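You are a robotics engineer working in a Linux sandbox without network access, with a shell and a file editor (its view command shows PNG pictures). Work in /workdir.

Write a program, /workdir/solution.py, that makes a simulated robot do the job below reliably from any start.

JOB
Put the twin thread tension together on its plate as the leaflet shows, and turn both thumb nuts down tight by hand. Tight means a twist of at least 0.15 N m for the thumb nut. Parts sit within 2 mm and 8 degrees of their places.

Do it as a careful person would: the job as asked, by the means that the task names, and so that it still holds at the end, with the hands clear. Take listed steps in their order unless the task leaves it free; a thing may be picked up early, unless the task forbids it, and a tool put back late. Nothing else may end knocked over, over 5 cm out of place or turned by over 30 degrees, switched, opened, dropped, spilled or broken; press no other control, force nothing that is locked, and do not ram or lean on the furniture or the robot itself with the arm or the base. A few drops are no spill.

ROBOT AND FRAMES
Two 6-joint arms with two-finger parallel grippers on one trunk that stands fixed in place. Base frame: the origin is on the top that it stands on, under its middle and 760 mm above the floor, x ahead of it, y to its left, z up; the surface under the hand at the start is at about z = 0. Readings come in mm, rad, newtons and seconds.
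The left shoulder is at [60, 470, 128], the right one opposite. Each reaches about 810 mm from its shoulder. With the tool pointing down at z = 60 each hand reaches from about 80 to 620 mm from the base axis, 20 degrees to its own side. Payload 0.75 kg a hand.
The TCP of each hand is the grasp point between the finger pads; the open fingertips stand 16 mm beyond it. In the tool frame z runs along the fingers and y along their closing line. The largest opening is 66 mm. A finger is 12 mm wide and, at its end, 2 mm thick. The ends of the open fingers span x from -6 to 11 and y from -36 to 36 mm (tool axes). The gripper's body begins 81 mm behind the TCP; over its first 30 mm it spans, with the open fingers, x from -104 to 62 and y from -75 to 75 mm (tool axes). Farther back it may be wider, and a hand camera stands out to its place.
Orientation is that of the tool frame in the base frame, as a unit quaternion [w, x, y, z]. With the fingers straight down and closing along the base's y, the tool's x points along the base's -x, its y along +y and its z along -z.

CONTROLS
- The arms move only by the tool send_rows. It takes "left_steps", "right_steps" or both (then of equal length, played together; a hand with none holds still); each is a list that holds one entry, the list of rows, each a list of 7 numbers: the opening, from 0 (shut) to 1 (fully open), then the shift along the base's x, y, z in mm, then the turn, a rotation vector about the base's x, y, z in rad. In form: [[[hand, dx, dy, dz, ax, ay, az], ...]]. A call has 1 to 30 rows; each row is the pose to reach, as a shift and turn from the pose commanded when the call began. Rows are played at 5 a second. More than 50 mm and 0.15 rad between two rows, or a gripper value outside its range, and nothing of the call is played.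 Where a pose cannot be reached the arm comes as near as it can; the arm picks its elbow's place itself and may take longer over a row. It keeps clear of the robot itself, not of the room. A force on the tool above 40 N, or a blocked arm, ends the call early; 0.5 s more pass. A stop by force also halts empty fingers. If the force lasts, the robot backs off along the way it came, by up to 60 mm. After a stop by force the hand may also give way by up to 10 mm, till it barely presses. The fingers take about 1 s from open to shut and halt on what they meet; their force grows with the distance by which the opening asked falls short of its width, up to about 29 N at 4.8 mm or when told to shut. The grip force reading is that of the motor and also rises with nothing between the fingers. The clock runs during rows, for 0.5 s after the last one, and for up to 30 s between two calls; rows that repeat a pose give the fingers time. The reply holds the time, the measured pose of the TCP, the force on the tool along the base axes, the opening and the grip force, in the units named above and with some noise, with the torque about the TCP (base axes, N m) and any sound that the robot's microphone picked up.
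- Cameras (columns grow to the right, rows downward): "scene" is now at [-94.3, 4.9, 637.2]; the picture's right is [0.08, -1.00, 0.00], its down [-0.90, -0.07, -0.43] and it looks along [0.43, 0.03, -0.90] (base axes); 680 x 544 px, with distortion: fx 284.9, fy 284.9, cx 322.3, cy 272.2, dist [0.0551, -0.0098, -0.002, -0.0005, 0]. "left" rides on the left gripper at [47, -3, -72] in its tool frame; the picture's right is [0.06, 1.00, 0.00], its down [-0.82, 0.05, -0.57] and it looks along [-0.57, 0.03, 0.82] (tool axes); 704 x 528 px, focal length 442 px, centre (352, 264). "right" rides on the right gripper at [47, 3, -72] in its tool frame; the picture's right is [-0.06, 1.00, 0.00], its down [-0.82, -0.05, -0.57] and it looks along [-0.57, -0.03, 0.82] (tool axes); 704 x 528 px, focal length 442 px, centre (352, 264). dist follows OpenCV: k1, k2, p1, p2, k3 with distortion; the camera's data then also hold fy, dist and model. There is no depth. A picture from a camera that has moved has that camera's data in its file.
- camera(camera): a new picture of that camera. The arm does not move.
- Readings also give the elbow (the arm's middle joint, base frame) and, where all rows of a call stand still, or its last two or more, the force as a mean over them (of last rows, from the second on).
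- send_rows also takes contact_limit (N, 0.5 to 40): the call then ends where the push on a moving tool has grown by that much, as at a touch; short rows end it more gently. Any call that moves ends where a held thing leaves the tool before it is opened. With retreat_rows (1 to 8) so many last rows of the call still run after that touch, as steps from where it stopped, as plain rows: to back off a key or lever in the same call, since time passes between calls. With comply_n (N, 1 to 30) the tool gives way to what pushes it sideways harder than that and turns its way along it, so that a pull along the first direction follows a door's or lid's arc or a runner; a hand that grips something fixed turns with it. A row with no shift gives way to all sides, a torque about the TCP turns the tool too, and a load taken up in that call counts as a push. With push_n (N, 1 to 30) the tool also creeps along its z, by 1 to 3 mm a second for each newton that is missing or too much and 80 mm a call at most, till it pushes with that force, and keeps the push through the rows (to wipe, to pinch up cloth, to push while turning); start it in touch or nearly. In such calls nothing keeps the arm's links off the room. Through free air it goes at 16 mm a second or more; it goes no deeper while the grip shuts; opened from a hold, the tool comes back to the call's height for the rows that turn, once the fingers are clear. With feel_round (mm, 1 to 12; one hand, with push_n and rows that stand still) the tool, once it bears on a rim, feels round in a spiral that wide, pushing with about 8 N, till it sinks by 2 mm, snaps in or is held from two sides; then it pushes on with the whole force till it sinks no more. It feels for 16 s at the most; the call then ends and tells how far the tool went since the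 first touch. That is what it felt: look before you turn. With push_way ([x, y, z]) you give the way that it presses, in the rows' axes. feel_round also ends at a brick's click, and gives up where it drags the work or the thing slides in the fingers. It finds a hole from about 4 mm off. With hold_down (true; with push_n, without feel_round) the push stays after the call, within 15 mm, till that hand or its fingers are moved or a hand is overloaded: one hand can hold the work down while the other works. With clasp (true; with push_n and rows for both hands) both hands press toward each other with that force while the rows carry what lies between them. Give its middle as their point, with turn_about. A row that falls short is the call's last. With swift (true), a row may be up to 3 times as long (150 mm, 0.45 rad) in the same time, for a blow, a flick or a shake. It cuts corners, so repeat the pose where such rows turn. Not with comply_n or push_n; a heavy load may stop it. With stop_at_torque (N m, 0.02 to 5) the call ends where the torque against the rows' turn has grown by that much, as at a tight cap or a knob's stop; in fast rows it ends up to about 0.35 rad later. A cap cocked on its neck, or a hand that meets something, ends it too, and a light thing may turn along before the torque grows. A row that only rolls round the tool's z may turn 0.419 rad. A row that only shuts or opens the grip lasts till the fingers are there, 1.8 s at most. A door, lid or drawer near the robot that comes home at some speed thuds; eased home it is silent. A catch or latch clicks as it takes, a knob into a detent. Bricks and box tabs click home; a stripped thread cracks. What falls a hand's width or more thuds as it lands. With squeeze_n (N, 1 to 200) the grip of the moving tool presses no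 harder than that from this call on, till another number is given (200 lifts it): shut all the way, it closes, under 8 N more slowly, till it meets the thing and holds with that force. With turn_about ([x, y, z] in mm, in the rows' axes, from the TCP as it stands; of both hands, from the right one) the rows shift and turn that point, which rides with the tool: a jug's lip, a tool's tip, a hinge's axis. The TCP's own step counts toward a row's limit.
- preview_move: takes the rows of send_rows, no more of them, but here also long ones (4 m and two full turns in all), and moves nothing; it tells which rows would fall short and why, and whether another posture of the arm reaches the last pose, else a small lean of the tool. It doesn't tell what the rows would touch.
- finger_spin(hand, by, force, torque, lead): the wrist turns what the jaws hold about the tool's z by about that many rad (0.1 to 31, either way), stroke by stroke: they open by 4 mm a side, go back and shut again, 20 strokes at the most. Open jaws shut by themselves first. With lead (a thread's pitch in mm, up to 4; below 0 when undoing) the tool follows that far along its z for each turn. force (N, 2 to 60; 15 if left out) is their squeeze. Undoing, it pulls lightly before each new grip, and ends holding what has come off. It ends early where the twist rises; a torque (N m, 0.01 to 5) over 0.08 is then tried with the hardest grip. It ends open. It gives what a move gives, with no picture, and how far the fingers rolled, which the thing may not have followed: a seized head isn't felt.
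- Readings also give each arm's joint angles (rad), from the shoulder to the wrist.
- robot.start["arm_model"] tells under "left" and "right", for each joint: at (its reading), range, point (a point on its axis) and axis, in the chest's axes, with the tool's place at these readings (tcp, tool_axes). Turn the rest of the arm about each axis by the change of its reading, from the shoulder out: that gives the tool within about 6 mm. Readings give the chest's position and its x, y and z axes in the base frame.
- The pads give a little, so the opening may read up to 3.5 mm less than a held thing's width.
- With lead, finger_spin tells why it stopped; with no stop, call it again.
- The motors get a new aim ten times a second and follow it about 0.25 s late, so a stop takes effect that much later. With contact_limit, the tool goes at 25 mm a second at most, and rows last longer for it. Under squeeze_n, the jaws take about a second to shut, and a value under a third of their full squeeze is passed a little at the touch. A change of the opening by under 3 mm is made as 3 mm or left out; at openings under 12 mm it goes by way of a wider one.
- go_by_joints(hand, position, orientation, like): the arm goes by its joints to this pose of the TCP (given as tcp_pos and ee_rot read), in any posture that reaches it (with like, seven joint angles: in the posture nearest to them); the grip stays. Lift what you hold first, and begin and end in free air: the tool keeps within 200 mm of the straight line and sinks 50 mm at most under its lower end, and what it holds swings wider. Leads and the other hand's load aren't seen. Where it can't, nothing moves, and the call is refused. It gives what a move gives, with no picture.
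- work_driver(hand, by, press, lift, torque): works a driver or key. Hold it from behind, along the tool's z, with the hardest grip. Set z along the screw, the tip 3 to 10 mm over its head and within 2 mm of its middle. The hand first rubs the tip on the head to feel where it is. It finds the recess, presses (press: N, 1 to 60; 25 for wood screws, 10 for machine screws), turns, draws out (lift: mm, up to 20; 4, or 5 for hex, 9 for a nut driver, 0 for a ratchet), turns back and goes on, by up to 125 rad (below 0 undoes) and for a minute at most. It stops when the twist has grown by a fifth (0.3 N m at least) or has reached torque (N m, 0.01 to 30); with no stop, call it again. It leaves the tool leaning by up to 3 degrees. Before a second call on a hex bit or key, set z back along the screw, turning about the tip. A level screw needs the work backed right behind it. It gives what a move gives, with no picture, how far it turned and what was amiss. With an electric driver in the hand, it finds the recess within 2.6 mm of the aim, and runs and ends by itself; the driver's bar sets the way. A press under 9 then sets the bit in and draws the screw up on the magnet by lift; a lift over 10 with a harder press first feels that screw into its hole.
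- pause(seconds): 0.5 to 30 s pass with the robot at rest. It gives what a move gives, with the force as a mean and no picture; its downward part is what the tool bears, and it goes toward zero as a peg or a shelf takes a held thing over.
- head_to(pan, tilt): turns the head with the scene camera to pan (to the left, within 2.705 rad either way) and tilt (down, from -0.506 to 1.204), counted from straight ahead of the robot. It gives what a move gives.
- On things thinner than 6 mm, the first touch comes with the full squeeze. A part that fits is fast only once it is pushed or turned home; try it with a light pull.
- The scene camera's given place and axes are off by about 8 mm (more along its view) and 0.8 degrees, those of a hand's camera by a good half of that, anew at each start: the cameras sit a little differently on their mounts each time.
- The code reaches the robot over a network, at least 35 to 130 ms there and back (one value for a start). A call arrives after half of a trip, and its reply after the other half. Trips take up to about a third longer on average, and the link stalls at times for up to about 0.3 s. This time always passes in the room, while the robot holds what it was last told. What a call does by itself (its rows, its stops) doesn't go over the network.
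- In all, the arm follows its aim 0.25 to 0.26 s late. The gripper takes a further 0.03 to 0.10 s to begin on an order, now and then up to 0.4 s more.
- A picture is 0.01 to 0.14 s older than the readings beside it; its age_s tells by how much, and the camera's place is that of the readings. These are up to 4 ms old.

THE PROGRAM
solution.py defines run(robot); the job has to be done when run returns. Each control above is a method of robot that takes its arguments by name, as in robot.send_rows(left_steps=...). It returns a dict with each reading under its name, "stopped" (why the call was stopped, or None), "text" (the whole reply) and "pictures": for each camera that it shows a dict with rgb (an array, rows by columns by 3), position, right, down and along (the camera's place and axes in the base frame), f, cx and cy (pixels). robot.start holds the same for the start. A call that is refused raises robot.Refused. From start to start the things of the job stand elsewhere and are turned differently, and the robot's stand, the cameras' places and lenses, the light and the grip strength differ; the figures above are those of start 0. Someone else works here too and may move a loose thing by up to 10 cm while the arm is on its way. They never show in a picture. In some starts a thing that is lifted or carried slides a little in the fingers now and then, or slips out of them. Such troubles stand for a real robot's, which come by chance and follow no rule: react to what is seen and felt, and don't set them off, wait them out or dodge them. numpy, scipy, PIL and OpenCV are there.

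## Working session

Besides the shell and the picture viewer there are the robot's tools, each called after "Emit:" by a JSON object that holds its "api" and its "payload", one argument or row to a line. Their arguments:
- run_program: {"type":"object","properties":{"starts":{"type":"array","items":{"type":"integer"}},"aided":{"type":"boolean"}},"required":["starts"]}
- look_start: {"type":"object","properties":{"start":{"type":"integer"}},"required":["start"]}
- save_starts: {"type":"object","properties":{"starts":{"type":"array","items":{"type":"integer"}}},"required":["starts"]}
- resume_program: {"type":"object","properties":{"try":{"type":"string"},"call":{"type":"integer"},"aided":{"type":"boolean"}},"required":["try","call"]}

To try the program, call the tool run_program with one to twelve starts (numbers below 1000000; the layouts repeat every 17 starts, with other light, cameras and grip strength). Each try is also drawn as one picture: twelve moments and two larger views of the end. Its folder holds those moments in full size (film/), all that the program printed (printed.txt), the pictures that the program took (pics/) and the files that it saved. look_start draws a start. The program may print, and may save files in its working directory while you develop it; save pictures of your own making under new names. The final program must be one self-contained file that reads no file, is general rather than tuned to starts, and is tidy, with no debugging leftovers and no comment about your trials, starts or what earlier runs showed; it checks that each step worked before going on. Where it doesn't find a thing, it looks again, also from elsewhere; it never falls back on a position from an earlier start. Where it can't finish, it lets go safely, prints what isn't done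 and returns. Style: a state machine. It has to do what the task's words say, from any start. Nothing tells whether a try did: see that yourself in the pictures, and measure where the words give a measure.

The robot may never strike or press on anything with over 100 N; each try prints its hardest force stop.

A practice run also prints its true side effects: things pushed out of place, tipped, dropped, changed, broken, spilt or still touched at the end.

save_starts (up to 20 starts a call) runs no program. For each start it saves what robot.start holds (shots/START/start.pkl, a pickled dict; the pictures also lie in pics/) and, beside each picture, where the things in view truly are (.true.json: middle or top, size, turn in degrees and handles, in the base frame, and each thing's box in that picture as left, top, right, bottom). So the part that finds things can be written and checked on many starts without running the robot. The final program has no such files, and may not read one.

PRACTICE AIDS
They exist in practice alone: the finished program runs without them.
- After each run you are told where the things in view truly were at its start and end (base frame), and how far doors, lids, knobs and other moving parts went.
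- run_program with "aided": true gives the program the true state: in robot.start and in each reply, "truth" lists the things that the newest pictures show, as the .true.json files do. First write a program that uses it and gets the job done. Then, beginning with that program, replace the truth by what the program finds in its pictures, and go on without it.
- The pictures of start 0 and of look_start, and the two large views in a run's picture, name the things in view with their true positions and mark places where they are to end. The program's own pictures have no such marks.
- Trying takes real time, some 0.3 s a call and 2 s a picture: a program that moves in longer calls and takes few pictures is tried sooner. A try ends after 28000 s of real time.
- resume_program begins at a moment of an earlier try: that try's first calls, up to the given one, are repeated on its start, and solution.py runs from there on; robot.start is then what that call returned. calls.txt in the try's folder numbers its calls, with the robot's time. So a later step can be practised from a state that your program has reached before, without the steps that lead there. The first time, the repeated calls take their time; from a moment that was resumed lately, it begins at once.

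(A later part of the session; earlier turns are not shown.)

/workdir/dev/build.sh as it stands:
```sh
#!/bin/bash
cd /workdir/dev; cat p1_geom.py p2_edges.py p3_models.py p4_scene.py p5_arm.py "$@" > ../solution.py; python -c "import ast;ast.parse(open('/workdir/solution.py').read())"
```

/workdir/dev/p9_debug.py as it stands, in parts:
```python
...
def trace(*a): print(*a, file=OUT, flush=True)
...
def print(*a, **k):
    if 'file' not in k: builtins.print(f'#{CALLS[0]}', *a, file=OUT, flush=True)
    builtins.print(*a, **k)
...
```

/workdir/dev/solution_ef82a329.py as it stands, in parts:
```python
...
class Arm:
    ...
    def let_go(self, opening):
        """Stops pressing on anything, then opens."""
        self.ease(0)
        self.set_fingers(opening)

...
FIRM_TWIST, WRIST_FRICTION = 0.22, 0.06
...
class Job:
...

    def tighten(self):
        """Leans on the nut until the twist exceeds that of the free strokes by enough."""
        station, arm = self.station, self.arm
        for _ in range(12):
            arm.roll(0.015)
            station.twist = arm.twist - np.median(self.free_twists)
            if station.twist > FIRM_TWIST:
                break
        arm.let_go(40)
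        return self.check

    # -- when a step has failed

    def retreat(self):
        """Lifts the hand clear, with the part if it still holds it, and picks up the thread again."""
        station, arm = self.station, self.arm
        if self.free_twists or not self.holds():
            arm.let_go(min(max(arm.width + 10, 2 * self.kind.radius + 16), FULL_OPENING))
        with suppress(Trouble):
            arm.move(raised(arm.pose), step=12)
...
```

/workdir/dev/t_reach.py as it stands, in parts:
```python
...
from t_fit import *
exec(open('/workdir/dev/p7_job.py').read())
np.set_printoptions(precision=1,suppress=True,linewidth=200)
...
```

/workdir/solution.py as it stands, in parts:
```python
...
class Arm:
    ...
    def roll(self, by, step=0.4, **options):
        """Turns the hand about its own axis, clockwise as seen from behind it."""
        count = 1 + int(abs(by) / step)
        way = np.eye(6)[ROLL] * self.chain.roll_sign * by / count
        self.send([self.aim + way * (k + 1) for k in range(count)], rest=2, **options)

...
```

Emit:
{"api": "resume_program", "payload": {
  "try": "030_start76",
  "call": 598,
  "aided": true
}}

```text
start 76: the program ran to its end; ended at 1247 s after 133 calls; force stops 0; side effects: tension nut1 is still touched; picture: runs/033_start76/film.png
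truly, at the start (base frame, mm): felt pad middle [235.0, 109.0, 24.0], turned -73.0 degrees; tension disc middle [215.0, 176.0, 24.0], turned -73.0 degrees; tension disc middle [302.0, 130.0, 24.0], turned -73.0 degrees; tension spring middle [282.0, 197.0, 33.0], turned -73.0 degrees; felt pad middle [295.0, -336.0, 24.0], turned -86.0 degrees; tension disc middle [220.0, -271.0, 24.0], turned -86.0 degrees; tension disc middle [290.0, -266.0, 24.0], turned -86.0 degrees; tension spring middle [225.0, -340.0, 33.0], turned -86.0 degrees; thumb nut middle [220.0, 267.0, 8.0], turned 21.0 degrees; thumb nut middle [50.0, -341.0, 8.0], turned 36.0 degrees; leaflet middle [475.0, -107.0, 133.0], turned -84.0 degrees; peg board middle [259.0, 153.0, 14.0], turned -73.0 degrees; peg board middle [257.0, -303.0, 14.0], turned -86.0 degrees
truly, at the end (base frame, mm): felt pad middle [280.0, -34.0, 48.0], turned 40.0 degrees; tension disc middle [280.0, -34.0, 56.0], turned 33.0 degrees; tension spring middle [280.0, -34.0, 69.0], turned -7.0 degrees; felt pad middle [280.0, -106.0, 48.0], turned 179.0 degrees; tension disc middle [280.0, -107.0, 56.0], turned -134.0 degrees; tension disc middle [280.0, -106.0, 52.0], turned 136.0 degrees; tension spring middle [280.0, -106.0, 69.0], turned -89.0 degrees; thumb nut middle [280.0, -34.0, 87.0], turned -130.0 degrees; thumb nut middle [280.0, -106.0, 87.0], turned -89.0 degrees; leaflet middle [475.0, -107.0, 133.0], turned -84.0 degrees; peg board middle [257.0, -303.0, 14.0], turned -86.0 degrees; peg board middle [259.0, 153.0, 14.0], turned -73.0 degrees
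start -0.252968684634554 hand 63.5 -77.0
0 mean 0.063 sd 0.018 first 0.059 hand 63.8 nut -77.0
1 mean 0.048 sd 0.035 first 0.123 hand 61.6 nut -77.0
2 mean 0.106 sd 0.063 first 0.191 hand 60.3 nut -77.0
3 mean 0.112 sd 0.055 first 0.214 hand 58.8 nut -78.0
4 mean 0.153 sd 0.039 first 0.229 hand 57.4 nut -78.0
5 mean 0.115 sd 0.058 first 0.245 hand 55.5 nut -80.0
6 mean 0.170 sd 0.065 first 0.282 hand 54.1 nut -81.0
7 mean 0.174 sd 0.063 first 0.293 hand 52.4 nut -82.0
8 mean 0.193 sd 0.057 first 0.304 hand 50.7 nut -83.0
9 mean 0.148 sd 0.059 first 0.276 hand 48.9 nut -84.0
10 mean 0.208 sd 0.057 first 0.331 hand 47.1 nut -86.0
11 mean 0.212 sd 0.075 first 0.351 hand 45.5 nut -87.0
12 mean 0.221 sd 0.074 first 0.356 hand 44.0 nut -88.0
13 mean 0.175 sd 0.070 first 0.323 hand 42.1 nut -89.0
[np.float64(0.106), np.float64(0.095), np.float64(0.136), np.float64(0.106), np.float64(0.127), np.float64(0.118)]
```

```bash
cd /workdir && cp dev/solution_ef82a329.py solution.py && md5sum solution.py
```

```text
ef82a329c1a2149cd1f6b8d18711a92e  solution.py
```

```bash
cd /workdir && cat > dev/diag2.py <<'EOF'
import numpy as np
from scipy.spatial.transform import Rotation
def tw(r):
    R = Rotation.from_quat(np.roll(r['right_ee_rot'], -1)).as_matrix()
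    return -R[:, 2] @ r['right_wrist_torque'], R
def nut(robot):
    r = robot.camera(camera='right')
    return min([x for x in r['truth'] if 'nut' in x['name']], key=lambda x: x['centre'][1])['yaw']
def run(robot):
    t, R = tw(robot.start); z = R[:, 2]
    for k in range(14):
        ts, notes = [], set()
        for _ in range(5):
            r = robot.send_rows(right_steps=[[[0, 0, 0, 0, *(z * 0.015).tolist()]] * 3])
            ts.append(tw(r)[0])
            notes |= {l for l in r['text'].split('\n') if 'sound' in l or 'crack' in l or 'stopped' in l}
        print(k, 'mean %.3f sd %.3f' % (np.mean(ts), np.std(ts, ddof=1)), 'hand %.1f' % np.degrees(np.arctan2(tw(r)[1][1, 1], tw(r)[1][0, 1])), 'nut', nut(robot), 'w', r['right_gripper_width'], notes or '')
EOF
cp dev/diag2.py solution.py
```

```text
(no output)
```

Emit:
{"api": "resume_program", "payload": {
  "try": "030_start76",
  "call": 598,
  "aided": true
}}

```text
start 76: the program ran to its end; ended at 1183 s after 84 calls; force stops 0; side effects: tension nut1 is still touched; picture: runs/034_start76/film.png
truly, at the start (base frame, mm): felt pad middle [235.0, 109.0, 24.0], turned -73.0 degrees; tension disc middle [215.0, 176.0, 24.0], turned -73.0 degrees; tension disc middle [302.0, 130.0, 24.0], turned -73.0 degrees; tension spring middle [282.0, 197.0, 33.0], turned -73.0 degrees; felt pad middle [295.0, -336.0, 24.0], turned -86.0 degrees; tension disc middle [220.0, -271.0, 24.0], turned -86.0 degrees; tension disc middle [290.0, -266.0, 24.0], turned -86.0 degrees; tension spring middle [225.0, -340.0, 33.0], turned -86.0 degrees; thumb nut middle [220.0, 267.0, 8.0], turned 21.0 degrees; thumb nut middle [50.0, -341.0, 8.0], turned 36.0 degrees; leaflet middle [475.0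, -107.0, 133.0], turned -84.0 degrees; peg board middle [259.0, 153.0, 14.0], turned -73.0 degrees; peg board middle [257.0, -303.0, 14.0], turned -86.0 degrees
truly, at the end (base frame, mm): felt pad middle [280.0, -34.0, 48.0], turned 40.0 degrees; tension disc middle [280.0, -34.0, 56.0], turned 33.0 degrees; tension spring middle [280.0, -34.0, 69.0], turned -7.0 degrees; felt pad middle [280.0, -106.0, 48.0], turned 178.0 degrees; tension disc middle [280.0, -107.0, 56.0], turned -134.0 degrees; tension disc middle [280.0, -106.0, 52.0], turned 136.0 degrees; tension spring middle [280.0, -106.0, 69.0], turned -90.0 degrees; thumb nut middle [280.0, -34.0, 87.0], turned -130.0 degrees; thumb nut middle [280.0, -106.0, 87.0], turned -103.0 degrees; leaflet middle [475.0, -107.0, 133.0], turned -84.0 degrees; peg board middle [257.0, -303.0, 14.0], turned -86.0 degrees; peg board middle [259.0, 153.0, 14.0], turned -73.0 degrees
0 mean 0.090 sd 0.074 hand 61.0 nut -77.0 w 26.9 
1 mean 0.219 sd 0.057 hand 57.5 nut -79.0 w 26.9 
2 mean 0.261 sd 0.030 hand 53.0 nut -81.0 w 26.9 
3 mean 0.297 sd 0.026 hand 49.0 nut -84.0 w 26.9 
4 mean 0.333 sd 0.021 hand 44.8 nut -87.0 w 26.9 
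5 mean 0.342 sd 0.036 hand 40.5 nut -89.0 w 26.9 
6 mean 0.384 sd 0.050 hand 36.3 nut -92.0 w 26.9 
7 mean 0.405 sd 0.014 hand 32.1 nut -95.0 w 27.2 
8 mean 0.376 sd 0.017 hand 27.7 nut -97.0 w 27.2 
9 mean 0.389 sd 0.017 hand 23.3 nut -99.0 w 27.2 
10 mean 0.250 sd 0.032 hand 18.7 nut -99.0 w 26.9 
11 mean 0.293 sd 0.040 hand 14.5 nut -100.0 w 26.5 
12 mean 0.338 sd 0.027 hand 10.3 nut -101.0 w 26.2 
13 mean 0.403 sd 0.044 hand 6.5 nut -103.0 w 26.2
```

```bash
cd /workdir && cp dev/solution_ef82a329.py solution.py && md5sum solution.py
```

```text
ef82a329c1a2149cd1f6b8d18711a92e  solution.py
```

```bash
cd /workdir && cat dev/p9_debug.py | head -60; grep -hE "tighten|twist" runs/02[2-5]_start*/printed.txt | head -30 | cut -c1-220; echo; grep -hE "Done: " runs/0[23]*_start*/printed.txt | awk '{print $7; print $9}' | sort | uniq -c
```

```text
import pickle, json, sys, time
np.set_printoptions(precision=2, suppress=True, linewidth=220)
LOG = dict(moves=[], fits=[], shots=[], states=[], scenes=[])
CALLS = [0]
TAG = ['']
OUT = open('trace.txt', 'w')
def trace(*a): print(*a, file=OUT, flush=True)
import builtins
def print(*a, **k):
    if 'file' not in k: builtins.print(f'#{CALLS[0]}', *a, file=OUT, flush=True)
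    builtins.print(*a, **k)
class Spy:
    def __init__(s, r): s.r = r; s.start = r.start; s.Refused = r.Refused; s.truth = None
    def __getattr__(s, n):
        f = getattr(s.r, n)
        def g(**k):
            CALLS[0] += 1
            out = f(**k)
            if out.get('truth'): s.truth = out['truth']
            extra = [l for l in out['text'].split('\n') if l and not l.startswith(('left_', 'right_', 'chest', 'head', 'clock')) and 'joints allow' not in l and not l.startswith('stops so far')]
            if n == 'camera' and k['camera'] == 'scene': LOG['scenes'].append(dict(call=CALLS[0], truth=out.get('truth'), **{a: b for a, b in out['pictures']['scene'].items() if a != 'rgb'})); trace(f'   #{CALLS[0]} scene')
            elif n not in ('send_rows', 'camera', 'preview_move', 'head_to'): trace(f'   #{CALLS[0]} {n}', ' | '.join(extra)[:200])
            elif n == 'send_rows' and extra : trace(f'   #{CALLS[0]} !!', ' | '.join(extra)[:500])
            return out
        return g
Arm.force = property(lambda s: np.array(s.reply[s.name + '_wrist_force']))
_send = Arm.send
def send(self, aims, rest=1, **o):
    q0, a0 = self.angles, self.aim
    who = sys._getframe(1).f_code.co_name
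    try: _send(self, aims, rest, **o)
    finally:
        LOG['moves'].append(dict(call=CALLS[0], arm=self.name, who=who, q0=q0, a0=a0, aims=np.array(aims[-3:]), want=getattr(self, 'want', None), got=self.angles, n=len(aims), force=self.force, tag=TAG[0], tcp=self.chain.pose(self.angles)[0][:3, 3], clock=self.reply['clock']))
        e = self.pose[:3, 3] - self.want[:3, 3] if who == 'move' and self.want is not None else ''
        trace(f'   #{CALLS[0]} {self.name[0]} {who[:5]} n={len(aims)} daim', np.round((aims[-1] - a0) * 1000).astype(int), 'dq', np.round((self.angles - q0) * 1000).astype(int), 'lead', np.round((self.aim - self.angles) * 1000).astype(int), 'at', np.round(self.pose[:3, 3], 1), 'F', self.force, 'w', self.width, 'err', e)
Arm.send = send
_plan = Arm.plan
def plan(self, goals, step):
    self.want = goals[-1] if goals else None
    return _plan(self, goals, step)
Arm.plan = plan
_picture = Arm.picture
LAST = {}
def picture(self):
    p = _picture(self); LAST.update(call=CALLS[0], arm=self.name)
    LOG['shots'].append(dict(call=CALLS[0], arm=self.name, pose=self.pose, mount=self.mount, width=self.width, read=camera_pose(p), f=p['f'], angles=self.angles, bias=self.bias, truth=self.robot.truth))
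    return p
Arm.picture = picture
_fit = Shot.fit
def fit(shot, outline, expected, *a, **k):
    fit = _fit(shot, outline, expected, *a, **k); pose, share, count = fit; count = int(count)
    name = getattr(outline, '__name__', None) or outline.func.__name__ + ''.join(' ' + x.name for x in outline.args if hasattr(x, 'name'))
    many = name.startswith('part_outline') or TAG[0].endswith('search')
    if share > (0.62 if many else -1) and not TAG[0].endswith('search'): trace(f'   #{LAST["call"]} fit {name} {share:.2f}/{count} at', pose[:3, 3], 'moved', pose[:3, 3] - expected[:3, 3], 'tilt', pose[:2, 2] * 57.3, round(math.degrees(tilt(pose))))
    pts, px, n, t = shot.lay(outline, pose)
    state = np.zeros(len(px), int)
    if len(px):
        off, st = shot.steps(px, n, t, 2.5); state = np.where(shot.clear(px), np.where((np.abs(off) < 1.2) & (st > 5), 1, 2), 0)

      6 0.22
     12 0.23
     11 0.24
      5 0.25
      8 0.26
      4 0.27
      2 0.28
      2 0.29
      1 0.30
      1 0.32
```

```bash
cd /workdir && sed -n 60,120p dev/p9_debug.py | cut -c1-260; ls runs/*/trace.txt | wc -l; grep -hiE "twist|torque" runs/02[2-5]_start*/trace.txt | head -24 | cut -c1-200
```

```text
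        off, st = shot.steps(px, n, t, 2.5); state = np.where(shot.clear(px), np.where((np.abs(off) < 1.2) & (st > 5), 1, 2), 0)
    LOG['fits'].append(dict(call=LAST['call'], arm=LAST['arm'], T=inverse(shot.camera) @ pose, px=px.astype(np.float32), state=state, share=share, count=count, expected=inverse(shot.camera) @ expected, tag=TAG[0], name=name))
    return fit
Shot.fit = fit
_recognise = Job.recognise
def recognise(self, place):
    p = _recognise(self, place); trace(f'   #{CALLS[0]} RECOGNISE near', place, None if p is None else (p[:3, 3], p[:3, 2]))
    LOG.setdefault('found', []).append(dict(call=LAST['call'], kind=self.kind.name, place=place, pose=p, eye=self.view.eye, stations=plain(self.stations), side=self.station.side))
    return p
Job.recognise = recognise
_reach_for = Job.reach_for
def reach_for(self, place, *a, **k):
    p = _reach_for(self, place, *a, **k); trace(f'   #{CALLS[0]} REACH', place, 'yaw %.2f lean %.2f' % (math.atan2(-p[0, 1], p[1, 1]), math.asin(p[2, 0])))
    return p
Job.reach_for = reach_for
_compare = Job.compare
def compare(self, *a, **k):
    p = _compare(self, *a, **k); trace(f'   #{CALLS[0]} OFFSET', p[:3, 3], 'tilt', p[:2, 2] * 57.3, 'grip', self.grip[:3, 3], self.grip[:2, 2] * 57.3); return p
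Job.compare = compare
def plain(v):
    if isinstance(v, (Station, Arm, Chain)): return ('obj', type(v).__name__, {k: plain(x) for k, x in vars(v).items() if k not in ('robot', 'reply')})
    if isinstance(v, Kind): return ('kind', v.name)
    if hasattr(v, '_fields'): return ('named', type(v).__name__, [plain(x) for x in v])
    if isinstance(v, np.ndarray): return ('arr', v.tolist())
    if isinstance(v, list): return [plain(x) for x in v]
    if isinstance(v, tuple): return ('tup', [plain(x) for x in v])
    if isinstance(v, (np.floating, np.integer, np.bool_)): return v.item()
    if isinstance(v, (int, float, str, bool)) or v is None: return v
    return None
def spy_state(name):
    f = getattr(Job, name)
    def g(self):
        TAG[0] = f'{self.station.name} {self.kind.name} {name}'
        trace(f'== #{CALLS[0]} {TAG[0]} t={self.arm.reply.get("clock")}')
        LOG['states'].append(dict(call=CALLS[0], name=name, stations=plain(self.stations), left=len(self.steps), rest={k: plain(v) for k, v in vars(self).items() if k not in ('robot', 'stations', 'steps', 'station', 'arm')}))
        return f(self)
    g.__name__ = name
    setattr(Job, name, g)
for name in 'prepare park survey find_plate find_boards read_board search take bring thread lower check advance start_nut run_down tighten retreat set_down'.split():
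    if hasattr(Job, name): spy_state(name)
_run = run
def run(robot):
    t0 = time.process_time()
    try: _run(Spy(robot))
    finally:
        import gzip
        pickle.dump(LOG, gzip.open('log.pkl.gz', 'wb'))
        print('cpu', round(time.process_time() - t0), 'calls', CALLS[0])
104
   #428 !! stopped in row 3 (left hand): the torque grew by the amount asked; the commanded pose is now the measured one
TWIST 0.02 0.272 2.484881814198771
TWIST 0.152 0.272 2.4820912304678404
TWIST 0.272 0.272 2.4765124951033446
   #573 !! stopped in row 23 (right hand): the torque grew by the amount asked; the commanded pose is now the measured one
TWIST 0.012 0.284 2.044939577371254
TWIST 0.199 0.284 2.0467612834004645
TWIST 0.243 0.284 2.0539603259499835
TWIST 0.295 0.284 2.069052017615429
   #448 !! stopped in row 8 (left hand): the torque grew by the amount asked; the commanded pose is now the measured one
TWIST -0.075 0.271 1.9215154260854042
TWIST 0.105 0.271 1.9196437269176747
TWIST 0.209 0.271 1.9107340283952634
TWIST 0.262 0.271 1.8971720641743415
TWIST 0.255 0.271 1.8779770875942094
TWIST 0.27 0.271 1.866534115491847
TWIST 0.262 0.271 1.8471154366305664
TWIST 0.275 0.271 1.841617362548157
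   #593 !! stopped in row 21 (right hand): the torque grew by the amount asked; the commanded pose is now the measured one
TWIST 0.036 0.263 1.6477749676607125
TWIST 0.177 0.263 1.652152768327991
TWIST 0.307 0.263 1.6553486002267244
   #413 !! stopped in row 25 (left hand): the torque grew by the amount asked; the commanded pose is now the measured one
TWIST -0.057 0.256 0.016426252771862923
```

```bash
cd /workdir && python - <<'EOF'
import glob,numpy as np
S=[]
for f in sorted(glob.glob('runs/02[0-7]_start*/trace.txt')):
    cur=[]
    for l in open(f):
        if l.startswith('TWIST'): cur.append([float(x) for x in l.split()[1:3]])
        elif l.startswith('==') and cur: S.append((f,np.array(cur))); cur=[]
base=np.array([s[0,1]-0.22 for _,s in S]); n=np.array([len(s) for _,s in S])
print(len(S),'tightenings; baseline pct',np.percentile(base,[0,10,50,90,100]).round(3),'steps',np.bincount(n))
jump=[(s[-1,0]-s[-1,1]+0.22,(s[-2,0]-s[-1,1]+0.22),len(s),f) for f,s in S if len(s)>=5]
for j in sorted(jump,key=lambda j:j[1])[:8]: print('last %.3f before %.3f steps %d %s'%j)
for f,s in S:
    if len(s)>=9: print(f.split('/')[1],np.round(s[:,0]-s[0,1]+0.22,2))
EOF
grep -rhoE "grip_force[^0-9]*[0-9.]+" runs/0*/printed.txt 2>/dev/null | head
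```

```text
51 tightenings; baseline pct [0.027 0.043 0.053 0.064 0.075] steps [ 0  0  0 20 18  3  7  1  1  0  0  0  1]
last 0.100 before 0.048 steps 12 runs/025_start65/trace.txt
last 0.243 before 0.148 steps 5 runs/020_start25/trace.txt
last 0.264 before 0.162 steps 6 runs/025_start72/trace.txt
last 0.226 before 0.193 steps 6 runs/020_start26/trace.txt
last 0.255 before 0.201 steps 5 runs/020_start37/trace.txt
last 0.269 before 0.201 steps 6 runs/020_start38/trace.txt
last 0.224 before 0.211 steps 8 runs/025_start63/trace.txt
last 0.252 before 0.213 steps 6 runs/025_start65/trace.txt
025_start65 [-0.07  0.09  0.1   0.1   0.13  0.12  0.12  0.    0.02  0.06  0.05  0.1 ]
grip_force: 0.0
grip_force: 0.1
grip_force: 0.1
grip_force: 0.0
grip_force: 0.1
grip_force: 0.0
grip_force: 0.0
grip_force: 0.2
grip_force: 0.1
grip_force: 0.1
```

```bash
cd /workdir && python - <<'EOF'
p='dev/p7_job.py'; s=open(p).read()
old=s[s.index('    def tighten(self):'):s.index('    # -- when a step has failed')]
new='''    def tighten(self):
        """Leans on the nut until the mean of three readings exceeds the free strokes' twist by enough."""
        station, arm, twists = self.station, self.arm, [0.0, 0.0]
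        for _ in range(24):
            arm.roll(0.015)
            twists.append(arm.twist - np.median(self.free_twists))
            station.twist = np.mean(twists[-3:])
            if station.twist > FIRM_TWIST:
                break
        arm.let_go(40)
        return self.check

'''
open(p,'w').write(s.replace(old,new))
EOF
dev/build.sh p7_job.py && diff dev/solution_ef82a329.py solution.py; md5sum solution.py; cp solution.py dev/solution_final.py
python - <<'EOF'
import numpy as np
r=np.random.default_rng(0); N=200000
true=0.09+0.0098*np.arange(30)
for sd in (0.025,0.031):
    read=true+r.normal(0,sd,(N,30))+r.normal(0,0.011,(N,1))
    one=true[np.argmax(read>0.22,1)]
    m=np.stack([read[:,max(0,k-2):k+1].sum(1)/3 for k in range(30)],1); three=true[np.argmax(m>0.22,1)]
    print('noise',sd,'share under 0.15: single reading %.4f, mean of three %.5f'%((one<0.15).mean(),(three<0.15).mean()),'median',np.median(one).round(3),np.median(three).round(3))
EOF
cd /workdir && python - <<'EOF'
import cv2,numpy as np,glob
def pic(run,n):
    fs=sorted(glob.glob(f'runs/{run}/pics/*.png'),key=lambda f:int(f.split('/')[-1].split('_')[0]))
    return [f for f in fs if n[0]<=int(f.split('/')[-1].split('_')[0])<=n[1]]
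for run in ('030_start78','030_start81','030_start79'):
    cams=[l.split()[0] for l in open(f'runs/{run}/calls.txt') if 'camera' in l]
    fs=pic(run,(0,999)); print(run,len(cams),len(fs),fs[:5])
EOF
```

```text
1262,1264c1262,1264
<         """Leans on the nut until the twist exceeds that of the free strokes by enough."""
<         station, arm = self.station, self.arm
<         for _ in range(12):
---
>         """Leans on the nut until the mean of three readings exceeds the free strokes' twist by enough."""
>         station, arm, twists = self.station, self.arm, [0.0, 0.0]
>         for _ in range(24):
1266c1266,1267
<             station.twist = arm.twist - np.median(self.free_twists)
---
>             twists.append(arm.twist - np.median(self.free_twists))
>             station.twist = np.mean(twists[-3:])
9057b98ec39c2259f7c739ee7fe04d19  solution.py
noise 0.025 share under 0.15: single reading 0.0070, mean of three 0.00001 median 0.208 0.237
noise 0.031 share under 0.15: single reading 0.0261, mean of three 0.00007 median 0.208 0.227
030_start78 160 163 ['runs/030_start78/pics/000_scene.png', 'runs/030_start78/pics/000_left.png', 'runs/030_start78/pics/000_right.png', 'runs/030_start78/pics/007_scene.png', 'runs/030_start78/pics/008_left.png']
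030_start81 163 166 ['runs/030_start81/pics/000_scene.png', 'runs/030_start81/pics/000_left.png', 'runs/030_start81/pics/000_right.png', 'runs/030_start81/pics/007_scene.png', 'runs/030_start81/pics/008_left.png']
030_start79 158 161 ['runs/030_start79/pics/000_scene.png', 'runs/030_start79/pics/000_left.png', 'runs/030_start79/pics/000_right.png', 'runs/030_start79/pics/007_scene.png', 'runs/030_start79/pics/008_left.png']
```

Emit:
{"api": "run_program", "payload": {
  "starts": [90,91,92,93,94,95,96,97,98,99,100,101],
  "aided": false
}}

```text
start 90: the program ran to its end; ended at 1064 s after 583 calls; force stops 0; side effects: none; picture: runs/035_start90/film.png
truly, at the start (base frame, mm): felt pad middle [268.0, 154.0, 24.0], turned -102.0 degrees; tension disc middle [283.0, 222.0, 24.0], turned -102.0 degrees; tension disc middle [336.0, 139.0, 24.0], turned -102.0 degrees; tension spring middle [351.0, 207.0, 33.0], turned -102.0 degrees; felt pad middle [332.0, -276.0, 24.0], turned -80.0 degrees; tension disc middle [250.0, -219.0, 24.0], turned -80.0 degrees; tension disc middle [319.0, -207.0, 24.0], turned -80.0 degrees; tension spring middle [263.0, -288.0, 33.0], turned -80.0 degrees; thumb nut middle [301.0, 305.0, 8.0], turned 85.0 degrees; thumb nut middle [93.0, -340.0, 8.0], turned 176.0 degrees; peg board middle [310.0, 180.0, 14.0], turned -102.0 degrees; peg board middle [291.0, -247.0, 14.0], turned -80.0 degrees; leaflet middle [525.0, 36.0, 133.0], turned -94.0 degrees
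truly, at the end (base frame, mm): felt pad middle [280.0, -35.0, 48.0], turned 42.0 degrees; tension disc middle [280.0, -34.0, 56.0], turned -1.0 degrees; tension disc middle [280.0, -34.0, 52.0], turned -10.0 degrees; tension spring middle [280.0, -34.0, 69.0], turned -12.0 degrees; felt pad middle [280.0, -106.0, 48.0], turned -166.0 degrees; tension disc middle [280.0, -107.0, 56.0], turned -134.0 degrees; tension disc middle [280.0, -106.0, 52.0], turned -166.0 degrees; tension spring middle [281.0, -106.0, 69.0], turned -87.0 degrees; thumb nut middle [280.0, -34.0, 87.0], turned 156.0 degrees; thumb nut middle [280.0, -106.0, 87.0], turned 70.0 degrees; peg board middle [291.0, -248.0, 14.0], turned -80.0 degrees; peg board middle [311.0, 179.0, 14.0], turned -103.0 degrees; large red heel lift middle [237.0, -730.0, 23.0], turned -90.0 degrees; leaflet middle [449.0, -740.0, 133.0], turned -90.0 degrees
Done: the nuts are tight at 0.23 and 0.23 N m.

start 91: the program ran to its end; ended at 1126 s after 601 calls; force stops 0; side effects: none; picture: runs/035_start91/film.png
truly, at the start (base frame, mm): felt pad middle [92.0, 172.0, 24.0], turned -81.0 degrees; tension disc middle [81.0, 241.0, 24.0], turned -81.0 degrees; tension disc middle [162.0, 183.0, 24.0], turned -81.0 degrees; tension spring middle [150.0, 252.0, 33.0], turned -81.0 degrees; felt pad middle [218.0, -216.0, 24.0], turned -81.0 degrees; tension disc middle [138.0, -158.0, 24.0], turned -81.0 degrees; tension disc middle [207.0, -147.0, 24.0], turned -81.0 degrees; tension spring middle [149.0, -227.0, 33.0], turned -81.0 degrees; thumb nut middle [288.0, 151.0, 8.0], turned -94.0 degrees; thumb nut middle [305.0, -343.0, 8.0], turned 73.0 degrees; leaflet middle [451.0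, -21.0, 133.0], turned -97.0 degrees; peg board middle [121.0, 212.0, 14.0], turned -81.0 degrees; peg board middle [178.0, -187.0, 14.0], turned -81.0 degrees
truly, at the end (base frame, mm): felt pad middle [230.0, 66.0, 48.0], turned 45.0 degrees; tension disc middle [230.0, 66.0, 56.0], turned 43.0 degrees; tension disc middle [230.0, 66.0, 52.0], turned -44.0 degrees; tension spring middle [230.0, 66.0, 69.0], turned -3.0 degrees; felt pad middle [230.0, -6.0, 48.0], turned -138.0 degrees; tension disc middle [230.0, -6.0, 56.0], turned 133.0 degrees; tension disc middle [230.0, -7.0, 52.0], turned -138.0 degrees; tension spring middle [230.0, -6.0, 69.0], turned -178.0 degrees; thumb nut middle [230.0, 66.0, 87.0], turned -33.0 degrees; thumb nut middle [230.0, -6.0, 87.0], turned -49.0 degrees; peg board middle [121.0, 212.0, 14.0], turned -81.0 degrees; peg board middle [178.0, -187.0, 14.0], turned -81.0 degrees; large red heel lift middle [187.0, -630.0, 23.0], turned -90.0 degrees; leaflet middle [399.0, -640.0, 133.0], turned -90.0 degrees; large brown heel lift middle [185.0, -720.0, 23.0], turned -90.0 degrees; lift board middle [188.0, -720.0, 10.0], turned -90.0 degrees
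Done: the nuts are tight at 0.24 and 0.25 N m.

start 92: the program ran to its end; ended at 1042 s after 558 calls; force stops 0; side effects: none; picture: runs/035_start92/film.png
truly, at the start (base frame, mm): felt pad middle [155.0, 216.0, 24.0], turned -85.0 degrees; tension disc middle [149.0, 286.0, 24.0], turned -85.0 degrees; tension disc middle [225.0, 222.0, 24.0], turned -85.0 degrees; tension spring middle [219.0, 291.0, 33.0], turned -85.0 degrees; felt pad middle [262.0, -271.0, 24.0], turned -113.0 degrees; tension disc middle [225.0, -179.0, 24.0], turned -113.0 degrees; tension disc middle [289.0, -206.0, 24.0], turned -113.0 degrees; tension spring middle [198.0, -244.0, 33.0], turned -113.0 degrees; thumb nut middle [30.0, 294.0, 8.0], turned 90.0 degrees; thumb nut middle [89.0, -217.0, 8.0], turned -49.0 degrees; leaflet middle [479.0, 141.0, 133.0], turned -84.0 degrees; peg board middle [187.0, 254.0, 14.0], turned -85.0 degrees; peg board middle [243.0, -225.0, 14.0], turned -113.0 degrees
truly, at the end (base frame, mm): felt pad middle [230.0, 66.0, 48.0], turned 40.0 degrees; tension disc middle [230.0, 66.0, 56.0], turned 33.0 degrees; tension disc middle [230.0, 66.0, 52.0], turned -4.0 degrees; tension spring middle [230.0, 66.0, 69.0], turned -2.0 degrees; felt pad middle [230.0, -6.0, 48.0], turned 164.0 degrees; tension disc middle [230.0, -6.0, 56.0], turned 135.0 degrees; tension disc middle [230.0, -6.0, 52.0], turned 159.0 degrees; tension spring middle [230.0, -6.0, 69.0], turned -175.0 degrees; thumb nut middle [230.0, 66.0, 87.0], turned 144.0 degrees; thumb nut middle [230.0, -6.0, 87.0], turned -177.0 degrees; peg board middle [187.0, 254.0, 14.0], turned -85.0 degrees; peg board middle [244.0, -225.0, 14.0], turned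 -112.0 degrees; large red heel lift middle [187.0, -630.0, 23.0], turned -90.0 degrees; leaflet middle [399.0, -640.0, 133.0], turned -90.0 degrees; leaflet middle [479.0, 141.0, 133.0], turned -84.0 degrees; large brown heel lift middle [185.0, -720.0, 23.0], turned -90.0 degrees
Done: the nuts are tight at 0.27 and 0.25 N m.

start 93: the program ran to its end; ended at 1106 s after 623 calls; force stops 0; side effects: none; picture: runs/035_start93/film.png
truly, at the start (base frame, mm): felt pad middle [235.0, 109.0, 24.0], turned -73.0 degrees; tension disc middle [215.0, 176.0, 24.0], turned -73.0 degrees; tension disc middle [302.0, 130.0, 24.0], turned -73.0 degrees; tension spring middle [282.0, 197.0, 33.0], turned -73.0 degrees; felt pad middle [295.0, -336.0, 24.0], turned -86.0 degrees; tension disc middle [220.0, -271.0, 24.0], turned -86.0 degrees; tension disc middle [290.0, -266.0, 24.0], turned -86.0 degrees; tension spring middle [225.0, -340.0, 33.0], turned -86.0 degrees; thumb nut middle [220.0, 267.0, 8.0], turned 21.0 degrees; thumb nut middle [50.0, -341.0, 8.0], turned 36.0 degrees; leaflet middle [475.0, -107.0, 133.0], turned -84.0 degrees; peg board middle [259.0, 153.0, 14.0], turned -73.0 degrees; peg board middle [257.0, -303.0, 14.0], turned -86.0 degrees
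truly, at the end (base frame, mm): felt pad middle [280.0, -35.0, 48.0], turned 40.0 degrees; tension disc middle [280.0, -34.0, 56.0], turned 32.0 degrees; tension disc middle [280.0, -35.0, 52.0], turned 40.0 degrees; tension spring middle [280.0, -34.0, 69.0], turned -6.0 degrees; felt pad middle [280.0, -106.0, 48.0], turned 176.0 degrees; tension disc middle [280.0, -106.0, 56.0], turned -140.0 degrees; tension disc middle [280.0, -105.0, 52.0], turned 136.0 degrees; tension spring middle [279.0, -106.0, 69.0], turned -89.0 degrees; thumb nut middle [280.0, -34.0, 87.0], turned 44.0 degrees; thumb nut middle [280.0, -106.0, 87.0], turned -89.0 degrees; peg board middle [257.0, -303.0, 14.0], turned -86.0 degrees; peg board middle [259.0, 153.0, 14.0], turned -73.0 degrees; leaflet middle [475.0, -107.0, 133.0], turned -84.0 degrees; large red heel lift middle [237.0, -730.0, 23.0], turned -90.0 degrees; leaflet middle [449.0, -740.0, 133.0], turned -90.0 degrees
Done: the nuts are tight at 0.22 and 0.25 N m.

start 94: the program ran to its end; ended at 1076 s after 561 calls; force stops 0; side effects: none; picture: runs/035_start94/film.png
truly, at the start (base frame, mm): felt pad middle [199.0, 189.0, 24.0], turned -81.0 degrees; tension disc middle [188.0, 258.0, 24.0], turned -81.0 degrees; tension disc middle [269.0, 201.0, 24.0], turned -81.0 degrees; tension spring middle [257.0, 270.0, 33.0], turned -81.0 degrees; felt pad middle [203.0, -235.0, 24.0], turned -90.0 degrees; tension disc middle [133.0, -165.0, 24.0], turned -90.0 degrees; tension disc middle [203.0, -165.0, 24.0], turned -90.0 degrees; tension spring middle [133.0, -235.0, 33.0], turned -90.0 degrees; thumb nut middle [30.0, 159.0, 8.0], turned 148.0 degrees; thumb nut middle [258.0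, -358.0, 8.0], turned 68.0 degrees; leaflet middle [462.0, 31.0, 133.0], turned -84.0 degrees; peg board middle [168.0, -200.0, 14.0], turned -90.0 degrees; peg board middle [228.0, 230.0, 14.0], turned -81.0 degrees
truly, at the end (base frame, mm): felt pad middle [230.0, 16.0, 48.0], turned 46.0 degrees; tension disc middle [230.0, 16.0, 56.0], turned 41.0 degrees; tension disc middle [230.0, 16.0, 52.0], turned 8.0 degrees; tension spring middle [229.0, 16.0, 69.0], turned 12.0 degrees; felt pad middle [230.0, -56.0, 48.0], turned -127.0 degrees; tension disc middle [230.0, -56.0, 56.0], turned 138.0 degrees; tension disc middle [230.0, -56.0, 52.0], turned -132.0 degrees; tension spring middle [230.0, -56.0, 69.0], turned -170.0 degrees; thumb nut middle [230.0, 16.0, 87.0], turned 128.0 degrees; thumb nut middle [230.0, -56.0, 87.0], turned -36.0 degrees; peg board middle [228.0, 229.0, 14.0], turned -80.0 degrees; peg board middle [168.0, -200.0, 14.0], turned -90.0 degrees; large red heel lift middle [187.0, -680.0, 23.0], turned -90.0 degrees; leaflet middle [399.0, -690.0, 133.0], turned -90.0 degrees; leaflet middle [462.0, 31.0, 133.0], turned -84.0 degrees; large brown heel lift middle [185.0, -770.0, 23.0], turned -90.0 degrees
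Done: the nuts are tight at 0.25 and 0.24 N m.

start 95: the program ran to its end; ended at 1064 s after 589 calls; force stops 0; side effects: none; picture: runs/035_start95/film.png
truly, at the start (base frame, mm): felt pad middle [173.0, 158.0, 24.0], turned -93.0 degrees; tension disc middle [176.0, 228.0, 24.0], turned -93.0 degrees; tension disc middle [243.0, 155.0, 24.0], turned -93.0 degrees; tension spring middle [246.0, 225.0, 33.0], turned -93.0 degrees; felt pad middle [288.0, -284.0, 24.0], turned -73.0 degrees; tension disc middle [200.0, -237.0, 24.0], turned -73.0 degrees; tension disc middle [267.0, -217.0, 24.0], turned -73.0 degrees; tension spring middle [221.0, -304.0, 33.0], turned -73.0 degrees; thumb nut middle [322.0, 235.0, 8.0], turned -177.0 degrees; thumb nut middle [195.0, -374.0, 8.0], turned -173.0 degrees; peg board middle [209.0, 191.0, 14.0], turned -93.0 degrees; leaflet middle [499.0, -140.0, 133.0], turned -103.0 degrees; peg board middle [244.0, -260.0, 14.0], turned -73.0 degrees
truly, at the end (base frame, mm): felt pad middle [280.0, 17.0, 48.0], turned 46.0 degrees; tension disc middle [280.0, 16.0, 56.0], turned 41.0 degrees; tension disc middle [280.0, 16.0, 52.0], turned -44.0 degrees; tension spring middle [280.0, 16.0, 69.0], turned -40.0 degrees; felt pad middle [280.0, -56.0, 48.0], turned -144.0 degrees; tension disc middle [280.0, -56.0, 56.0], turned -135.0 degrees; tension disc middle [280.0, -56.0, 52.0], turned -134.0 degrees; tension spring middle [280.0, -56.0, 69.0], turned -95.0 degrees; thumb nut middle [280.0, 16.0, 87.0], turned -126.0 degrees; thumb nut middle [280.0, -56.0, 87.0], turned 61.0 degrees; peg board middle [244.0, -261.0, 14.0], turned -73.0 degrees; peg board middle [209.0, 191.0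, 14.0], turned -93.0 degrees; large red heel lift middle [237.0, -680.0, 23.0], turned -90.0 degrees; leaflet middle [499.0, -140.0, 133.0], turned -103.0 degrees; leaflet middle [449.0, -690.0, 133.0], turned -90.0 degrees; lift board middle [238.0, -770.0, 10.0], turned -90.0 degrees
Done: the nuts are tight at 0.23 and 0.24 N m.

start 96: the program ran to its end; ended at 1045 s after 559 calls; force stops 0; side effects: none; picture: runs/035_start96/film.png
truly, at the start (base frame, mm): felt pad middle [123.0, 106.0, 24.0], turned -114.0 degrees; tension disc middle [152.0, 170.0, 24.0], turned -114.0 degrees; tension disc middle [187.0, 77.0, 24.0], turned -114.0 degrees; tension spring middle [216.0, 141.0, 33.0], turned -114.0 degrees; felt pad middle [225.0, -279.0, 24.0], turned -76.0 degrees; tension disc middle [140.0, -229.0, 24.0], turned -76.0 degrees; tension disc middle [208.0, -212.0, 24.0], turned -76.0 degrees; tension spring middle [157.0, -296.0, 33.0], turned -76.0 degrees; thumb nut middle [147.0, 299.0, 8.0], turned -74.0 degrees; thumb nut middle [310.0, -380.0, 8.0], turned -96.0 degrees; leaflet middle [537.0, -117.0, 133.0], turned -78.0 degrees; peg board middle [169.0, 124.0, 14.0], turned -114.0 degrees; peg board middle [183.0, -254.0, 14.0], turned -76.0 degrees
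truly, at the end (base frame, mm): felt pad middle [280.0, -34.0, 48.0], turned -40.0 degrees; tension disc middle [280.0, -34.0, 56.0], turned -40.0 degrees; tension disc middle [280.0, -34.0, 52.0], turned -40.0 degrees; tension spring middle [280.0, -34.0, 69.0], turned -36.0 degrees; felt pad middle [280.0, -106.0, 48.0], turned -140.0 degrees; tension disc middle [280.0, -106.0, 56.0], turned 136.0 degrees; tension disc middle [280.0, -106.0, 52.0], turned -134.0 degrees; tension spring middle [280.0, -106.0, 69.0], turned -99.0 degrees; thumb nut middle [280.0, -34.0, 87.0], turned -59.0 degrees; thumb nut middle [280.0, -106.0, 87.0], turned 149.0 degrees; peg board middle [183.0, -254.0, 14.0], turned -76.0 degrees; peg board middle [170.0, 124.0, 14.0], turned -114.0 degrees; large red heel lift middle [237.0, -730.0, 23.0], turned -90.0 degrees; leaflet middle [537.0, -117.0, 133.0], turned -78.0 degrees; leaflet middle [449.0, -740.0, 133.0], turned -90.0 degrees
Done: the nuts are tight at 0.27 and 0.22 N m.

start 97: the program ran to its end; ended at 1061 s after 571 calls; force stops 0; side effects: none; picture: runs/035_start97/film.png
truly, at the start (base frame, mm): felt pad middle [201.0, 144.0, 24.0], turned -113.0 degrees; tension disc middle [228.0, 208.0, 24.0], turned -113.0 degrees; tension disc middle [265.0, 116.0, 24.0], turned -113.0 degrees; tension spring middle [292.0, 181.0, 33.0], turned -113.0 degrees; felt pad middle [319.0, -286.0, 24.0], turned -90.0 degrees; tension disc middle [250.0, -216.0, 24.0], turned -90.0 degrees; tension disc middle [320.0, -216.0, 24.0], turned -90.0 degrees; tension spring middle [249.0, -286.0, 33.0], turned -90.0 degrees; thumb nut middle [119.0, 259.0, 8.0], turned 92.0 degrees; thumb nut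 middle [46.0, -283.0, 8.0], turned 160.0 degrees; peg board middle [285.0, -251.0, 14.0], turned -90.0 degrees; peg board middle [246.0, 162.0, 14.0], turned -113.0 degrees; leaflet middle [521.0, -34.0, 133.0], turned -102.0 degrees
truly, at the end (base frame, mm): felt pad middle [280.0, -34.0, 48.0], turned -51.0 degrees; tension disc middle [280.0, -34.0, 56.0], turned -44.0 degrees; tension disc middle [280.0, -34.0, 52.0], turned -43.0 degrees; tension spring middle [280.0, -34.0, 69.0], turned -20.0 degrees; felt pad middle [280.0, -106.0, 48.0], turned 175.0 degrees; tension disc middle [279.0, -106.0, 56.0], turned -137.0 degrees; tension disc middle [280.0, -106.0, 52.0], turned -177.0 degrees; tension spring middle [280.0, -106.0, 69.0], turned -102.0 degrees; thumb nut middle [280.0, -34.0, 87.0], turned 118.0 degrees; thumb nut middle [280.0, -106.0, 87.0], turned 36.0 degrees; peg board middle [285.0, -251.0, 14.0], turned -91.0 degrees; peg board middle [246.0, 162.0, 14.0], turned -113.0 degrees; large red heel lift middle [237.0, -730.0, 23.0], turned -90.0 degrees; leaflet middle [449.0, -740.0, 133.0], turned -90.0 degrees
Done: the nuts are tight at 0.26 and 0.25 N m.

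start 98: the program ran to its end; ended at 1053 s after 577 calls; force stops 0; side effects: none; picture: runs/035_start98/film.png
truly, at the start (base frame, mm): felt pad middle [219.0, 263.0, 24.0], turned -104.0 degrees; tension disc middle [236.0, 331.0, 24.0], turned -104.0 degrees; tension disc middle [287.0, 247.0, 24.0], turned -104.0 degrees; tension spring middle [304.0, 315.0, 33.0], turned -104.0 degrees; felt pad middle [312.0, -207.0, 24.0], turned -105.0 degrees; tension disc middle [263.0, -120.0, 24.0], turned -105.0 degrees; tension disc middle [330.0, -139.0, 24.0], turned -105.0 degrees; tension spring middle [244.0, -188.0, 33.0], turned -105.0 degrees; thumb nut middle [162.0, 123.0, 8.0], turned -88.0 degrees; thumb nut middle [68.0, -247.0, 8.0], turned 87.0 degrees; peg board middle [287.0, -164.0, 14.0], turned -105.0 degrees; peg board middle [261.0, 289.0, 14.0], turned -104.0 degrees; leaflet middle [521.0, 83.0, 133.0], turned -96.0 degrees
truly, at the end (base frame, mm): felt pad middle [279.0, 66.0, 48.0], turned -42.0 degrees; tension disc middle [280.0, 66.0, 56.0], turned -126.0 degrees; tension disc middle [280.0, 66.0, 52.0], turned -32.0 degrees; tension spring middle [280.0, 66.0, 69.0], turned -2.0 degrees; felt pad middle [280.0, -6.0, 48.0], turned 165.0 degrees; tension disc middle [280.0, -6.0, 56.0], turned 135.0 degrees; tension disc middle [280.0, -6.0, 52.0], turned 165.0 degrees; tension spring middle [280.0, -6.0, 69.0], turned 178.0 degrees; thumb nut middle [280.0, 66.0, 87.0], turned 18.0 degrees; thumb nut middle [280.0, -6.0, 87.0], turned -30.0 degrees; peg board middle [261.0, 289.0, 14.0], turned -104.0 degrees; peg board middle [288.0, -163.0, 14.0], turned -105.0 degrees; large red heel lift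 middle [237.0, -630.0, 23.0], turned -90.0 degrees; leaflet middle [449.0, -640.0, 133.0], turned -90.0 degrees; large brown heel lift middle [235.0, -720.0, 23.0], turned -90.0 degrees; lift board middle [238.0, -720.0, 10.0], turned -90.0 degrees
right thumb nut: it did not go onto the stud
Done: the nuts are tight at 0.27 and 0.23 N m.

start 99: the program ran to its end; ended at 1197 s after 629 calls; force stops 0; side effects: none; picture: runs/035_start99/film.png
truly, at the start (base frame, mm): felt pad middle [50.0, 235.0, 24.0], turned -129.0 degrees; tension disc middle [94.0, 289.0, 24.0], turned -129.0 degrees; tension disc middle [104.0, 191.0, 24.0], turned -129.0 degrees; tension spring middle [149.0, 245.0, 33.0], turned -129.0 degrees; felt pad middle [249.0, -237.0, 24.0], turned -83.0 degrees; tension disc middle [171.0, -176.0, 24.0], turned -83.0 degrees; tension disc middle [240.0, -168.0, 24.0], turned -83.0 degrees; tension spring middle [179.0, -246.0, 33.0], turned -83.0 degrees; thumb nut middle [274.0, 430.0, 8.0], turned 49.0 degrees; thumb nut middle [165.0, -346.0, 8.0], turned 169.0 degrees; leaflet middle [399.0, -640.0, 133.0], turned -90.0 degrees; peg board middle [99.0, 240.0, 14.0], turned -129.0 degrees; large red heel lift middle [187.0, -630.0, 23.0], turned -90.0 degrees; large brown heel lift middle [185.0, -720.0, 23.0], turned -90.0 degrees; lift board middle [188.0, -720.0, 10.0], turned -90.0 degrees; peg board middle [210.0, -207.0, 14.0], turned -83.0 degrees
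truly, at the end (base frame, mm): felt pad middle [230.0, 66.0, 48.0], turned -47.0 degrees; tension disc middle [230.0, 66.0, 56.0], turned -46.0 degrees; tension disc middle [230.0, 66.0, 52.0], turned -46.0 degrees; tension spring middle [230.0, 66.0, 69.0], turned -140.0 degrees; felt pad middle [230.0, -6.0, 48.0], turned 173.0 degrees; tension disc middle [230.0, -6.0, 56.0], turned -141.0 degrees; tension disc middle [230.0, -6.0, 52.0], turned 174.0 degrees; tension spring middle [230.0, -5.0, 69.0], turned -167.0 degrees; thumb nut middle [230.0, 66.0, 87.0], turned 176.0 degrees; thumb nut middle [230.0, -6.0, 87.0], turned 88.0 degrees; peg board middle [210.0, -207.0, 14.0], turned -83.0 degrees; peg board middle [99.0, 241.0, 14.0], turned -129.0 degrees; large red heel lift middle [187.0, -630.0, 23.0], turned -90.0 degrees; leaflet middle [399.0, -640.0, 133.0], turned -90.0 degrees; large brown heel lift middle [185.0, -720.0, 23.0], turned -90.0 degrees; lift board middle [188.0, -720.0, 10.0], turned -90.0 degrees
left thumb nut: it is not where it was expected
right thumb nut: it did not go onto the stud
Done: the nuts are tight at 0.22 and 0.22 N m.

start 100: the program ran to its end; ended at 1122 s after 630 calls; force stops 0; side effects: none; picture: runs/035_start100/film.png
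truly, at the start (base frame, mm): felt pad middle [198.0, 152.0, 24.0], turned -74.0 degrees; tension disc middle [178.0, 219.0, 24.0], turned -74.0 degrees; tension disc middle [265.0, 172.0, 24.0], turned -74.0 degrees; tension spring middle [246.0, 239.0, 33.0], turned -74.0 degrees; felt pad middle [171.0, -294.0, 24.0], turned -119.0 degrees; tension disc middle [143.0, -199.0, 24.0], turned -119.0 degrees; tension disc middle [205.0, -232.0, 24.0], turned -119.0 degrees; tension spring middle [110.0, -260.0, 33.0], turned -119.0 degrees; thumb nut middle [185.0, 309.0, 8.0], turned -31.0 degrees; thumb nut middle [258.0, -376.0, 8.0], turned 141.0 degrees; leaflet middle [507.0, -86.0, 133.0], turned -92.0 degrees; peg board middle [222.0, 195.0, 14.0], turned -74.0 degrees; peg board middle [157.0, -246.0, 14.0], turned -119.0 degrees
truly, at the end (base frame, mm): felt pad middle [230.0, 16.0, 48.0], turned 47.0 degrees; tension disc middle [230.0, 16.0, 56.0], turned 2.0 degrees; tension disc middle [230.0, 16.0, 52.0], turned 16.0 degrees; tension spring middle [230.0, 15.0, 69.0], turned 8.0 degrees; felt pad middle [230.0, -56.0, 48.0], turned -124.0 degrees; tension disc middle [230.0, -56.0, 56.0], turned 138.0 degrees; tension disc middle [231.0, -56.0, 52.0], turned -131.0 degrees; tension spring middle [230.0, -56.0, 69.0], turned -176.0 degrees; thumb nut middle [230.0, 16.0, 87.0], turned -18.0 degrees; thumb nut middle [230.0, -56.0, 87.0], turned 4.0 degrees; peg board middle [157.0, -246.0, 14.0], turned -119.0 degrees; peg board middle [222.0, 195.0, 14.0], turned -73.0 degrees; large red heel lift middle [187.0, -680.0, 23.0], turned -90.0 degrees; leaflet middle [399.0, -690.0, 133.0], turned -90.0 degrees; leaflet middle [507.0, -86.0,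 133.0], turned -92.0 degrees; large brown heel lift middle [185.0, -770.0, 23.0], turned -90.0 degrees
Done: the nuts are tight at 0.28 and 0.25 N m.

start 101: the program ran to its end; ended at 1134 s after 622 calls; force stops 0; side effects: none; picture: runs/035_start101/film.png
truly, at the start (base frame, mm): felt pad middle [209.0, 157.0, 24.0], turned -83.0 degrees; tension disc middle [200.0, 226.0, 24.0], turned -83.0 degrees; tension disc middle [278.0, 165.0, 24.0], turned -83.0 degrees; tension spring middle [270.0, 234.0, 33.0], turned -83.0 degrees; felt pad middle [201.0, -115.0, 24.0], turned -62.0 degrees; tension disc middle [106.0, -86.0, 24.0], turned -62.0 degrees; tension disc middle [168.0, -53.0, 24.0], turned -62.0 degrees; tension spring middle [139.0, -148.0, 33.0], turned -62.0 degrees; thumb nut middle [126.0, 180.0, 8.0], turned 48.0 degrees; thumb nut middle [208.0, -443.0, 8.0], turned 127.0 degrees; peg board middle [239.0, 195.0, 14.0], turned -83.0 degrees; peg board middle [153.0, -100.0, 14.0], turned -62.0 degrees; leaflet middle [537.0, -139.0, 133.0], turned -81.0 degrees
truly, at the end (base frame, mm): felt pad middle [280.0, 16.0, 48.0], turned 42.0 degrees; tension disc middle [280.0, 16.0, 56.0], turned 39.0 degrees; tension disc middle [280.0, 16.0, 52.0], turned 43.0 degrees; tension spring middle [280.0, 16.0, 69.0], turned -32.0 degrees; felt pad middle [280.0, -55.0, 48.0], turned -42.0 degrees; tension disc middle [280.0, -56.0, 56.0], turned -118.0 degrees; tension disc middle [280.0, -56.0, 52.0], turned -136.0 degrees; tension spring middle [280.0, -55.0, 69.0], turned -96.0 degrees; thumb nut middle [280.0, 16.0, 87.0], turned 21.0 degrees; thumb nut middle [280.0, -56.0, 87.0], turned 97.0 degrees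; peg board middle [239.0, 195.0, 14.0], turned -83.0 degrees; peg board middle [154.0, -100.0, 14.0], turned -62.0 degrees; large red heel lift middle [237.0, -680.0, 23.0], turned -90.0 degrees; leaflet middle [537.0, -139.0, 133.0], turned -81.0 degrees; leaflet middle [449.0, -690.0, 133.0], turned -90.0 degrees; large brown heel lift middle [235.0, -770.0, 23.0], turned -90.0 degrees
Done: the nuts are tight at 0.22 and 0.26 N m.
```

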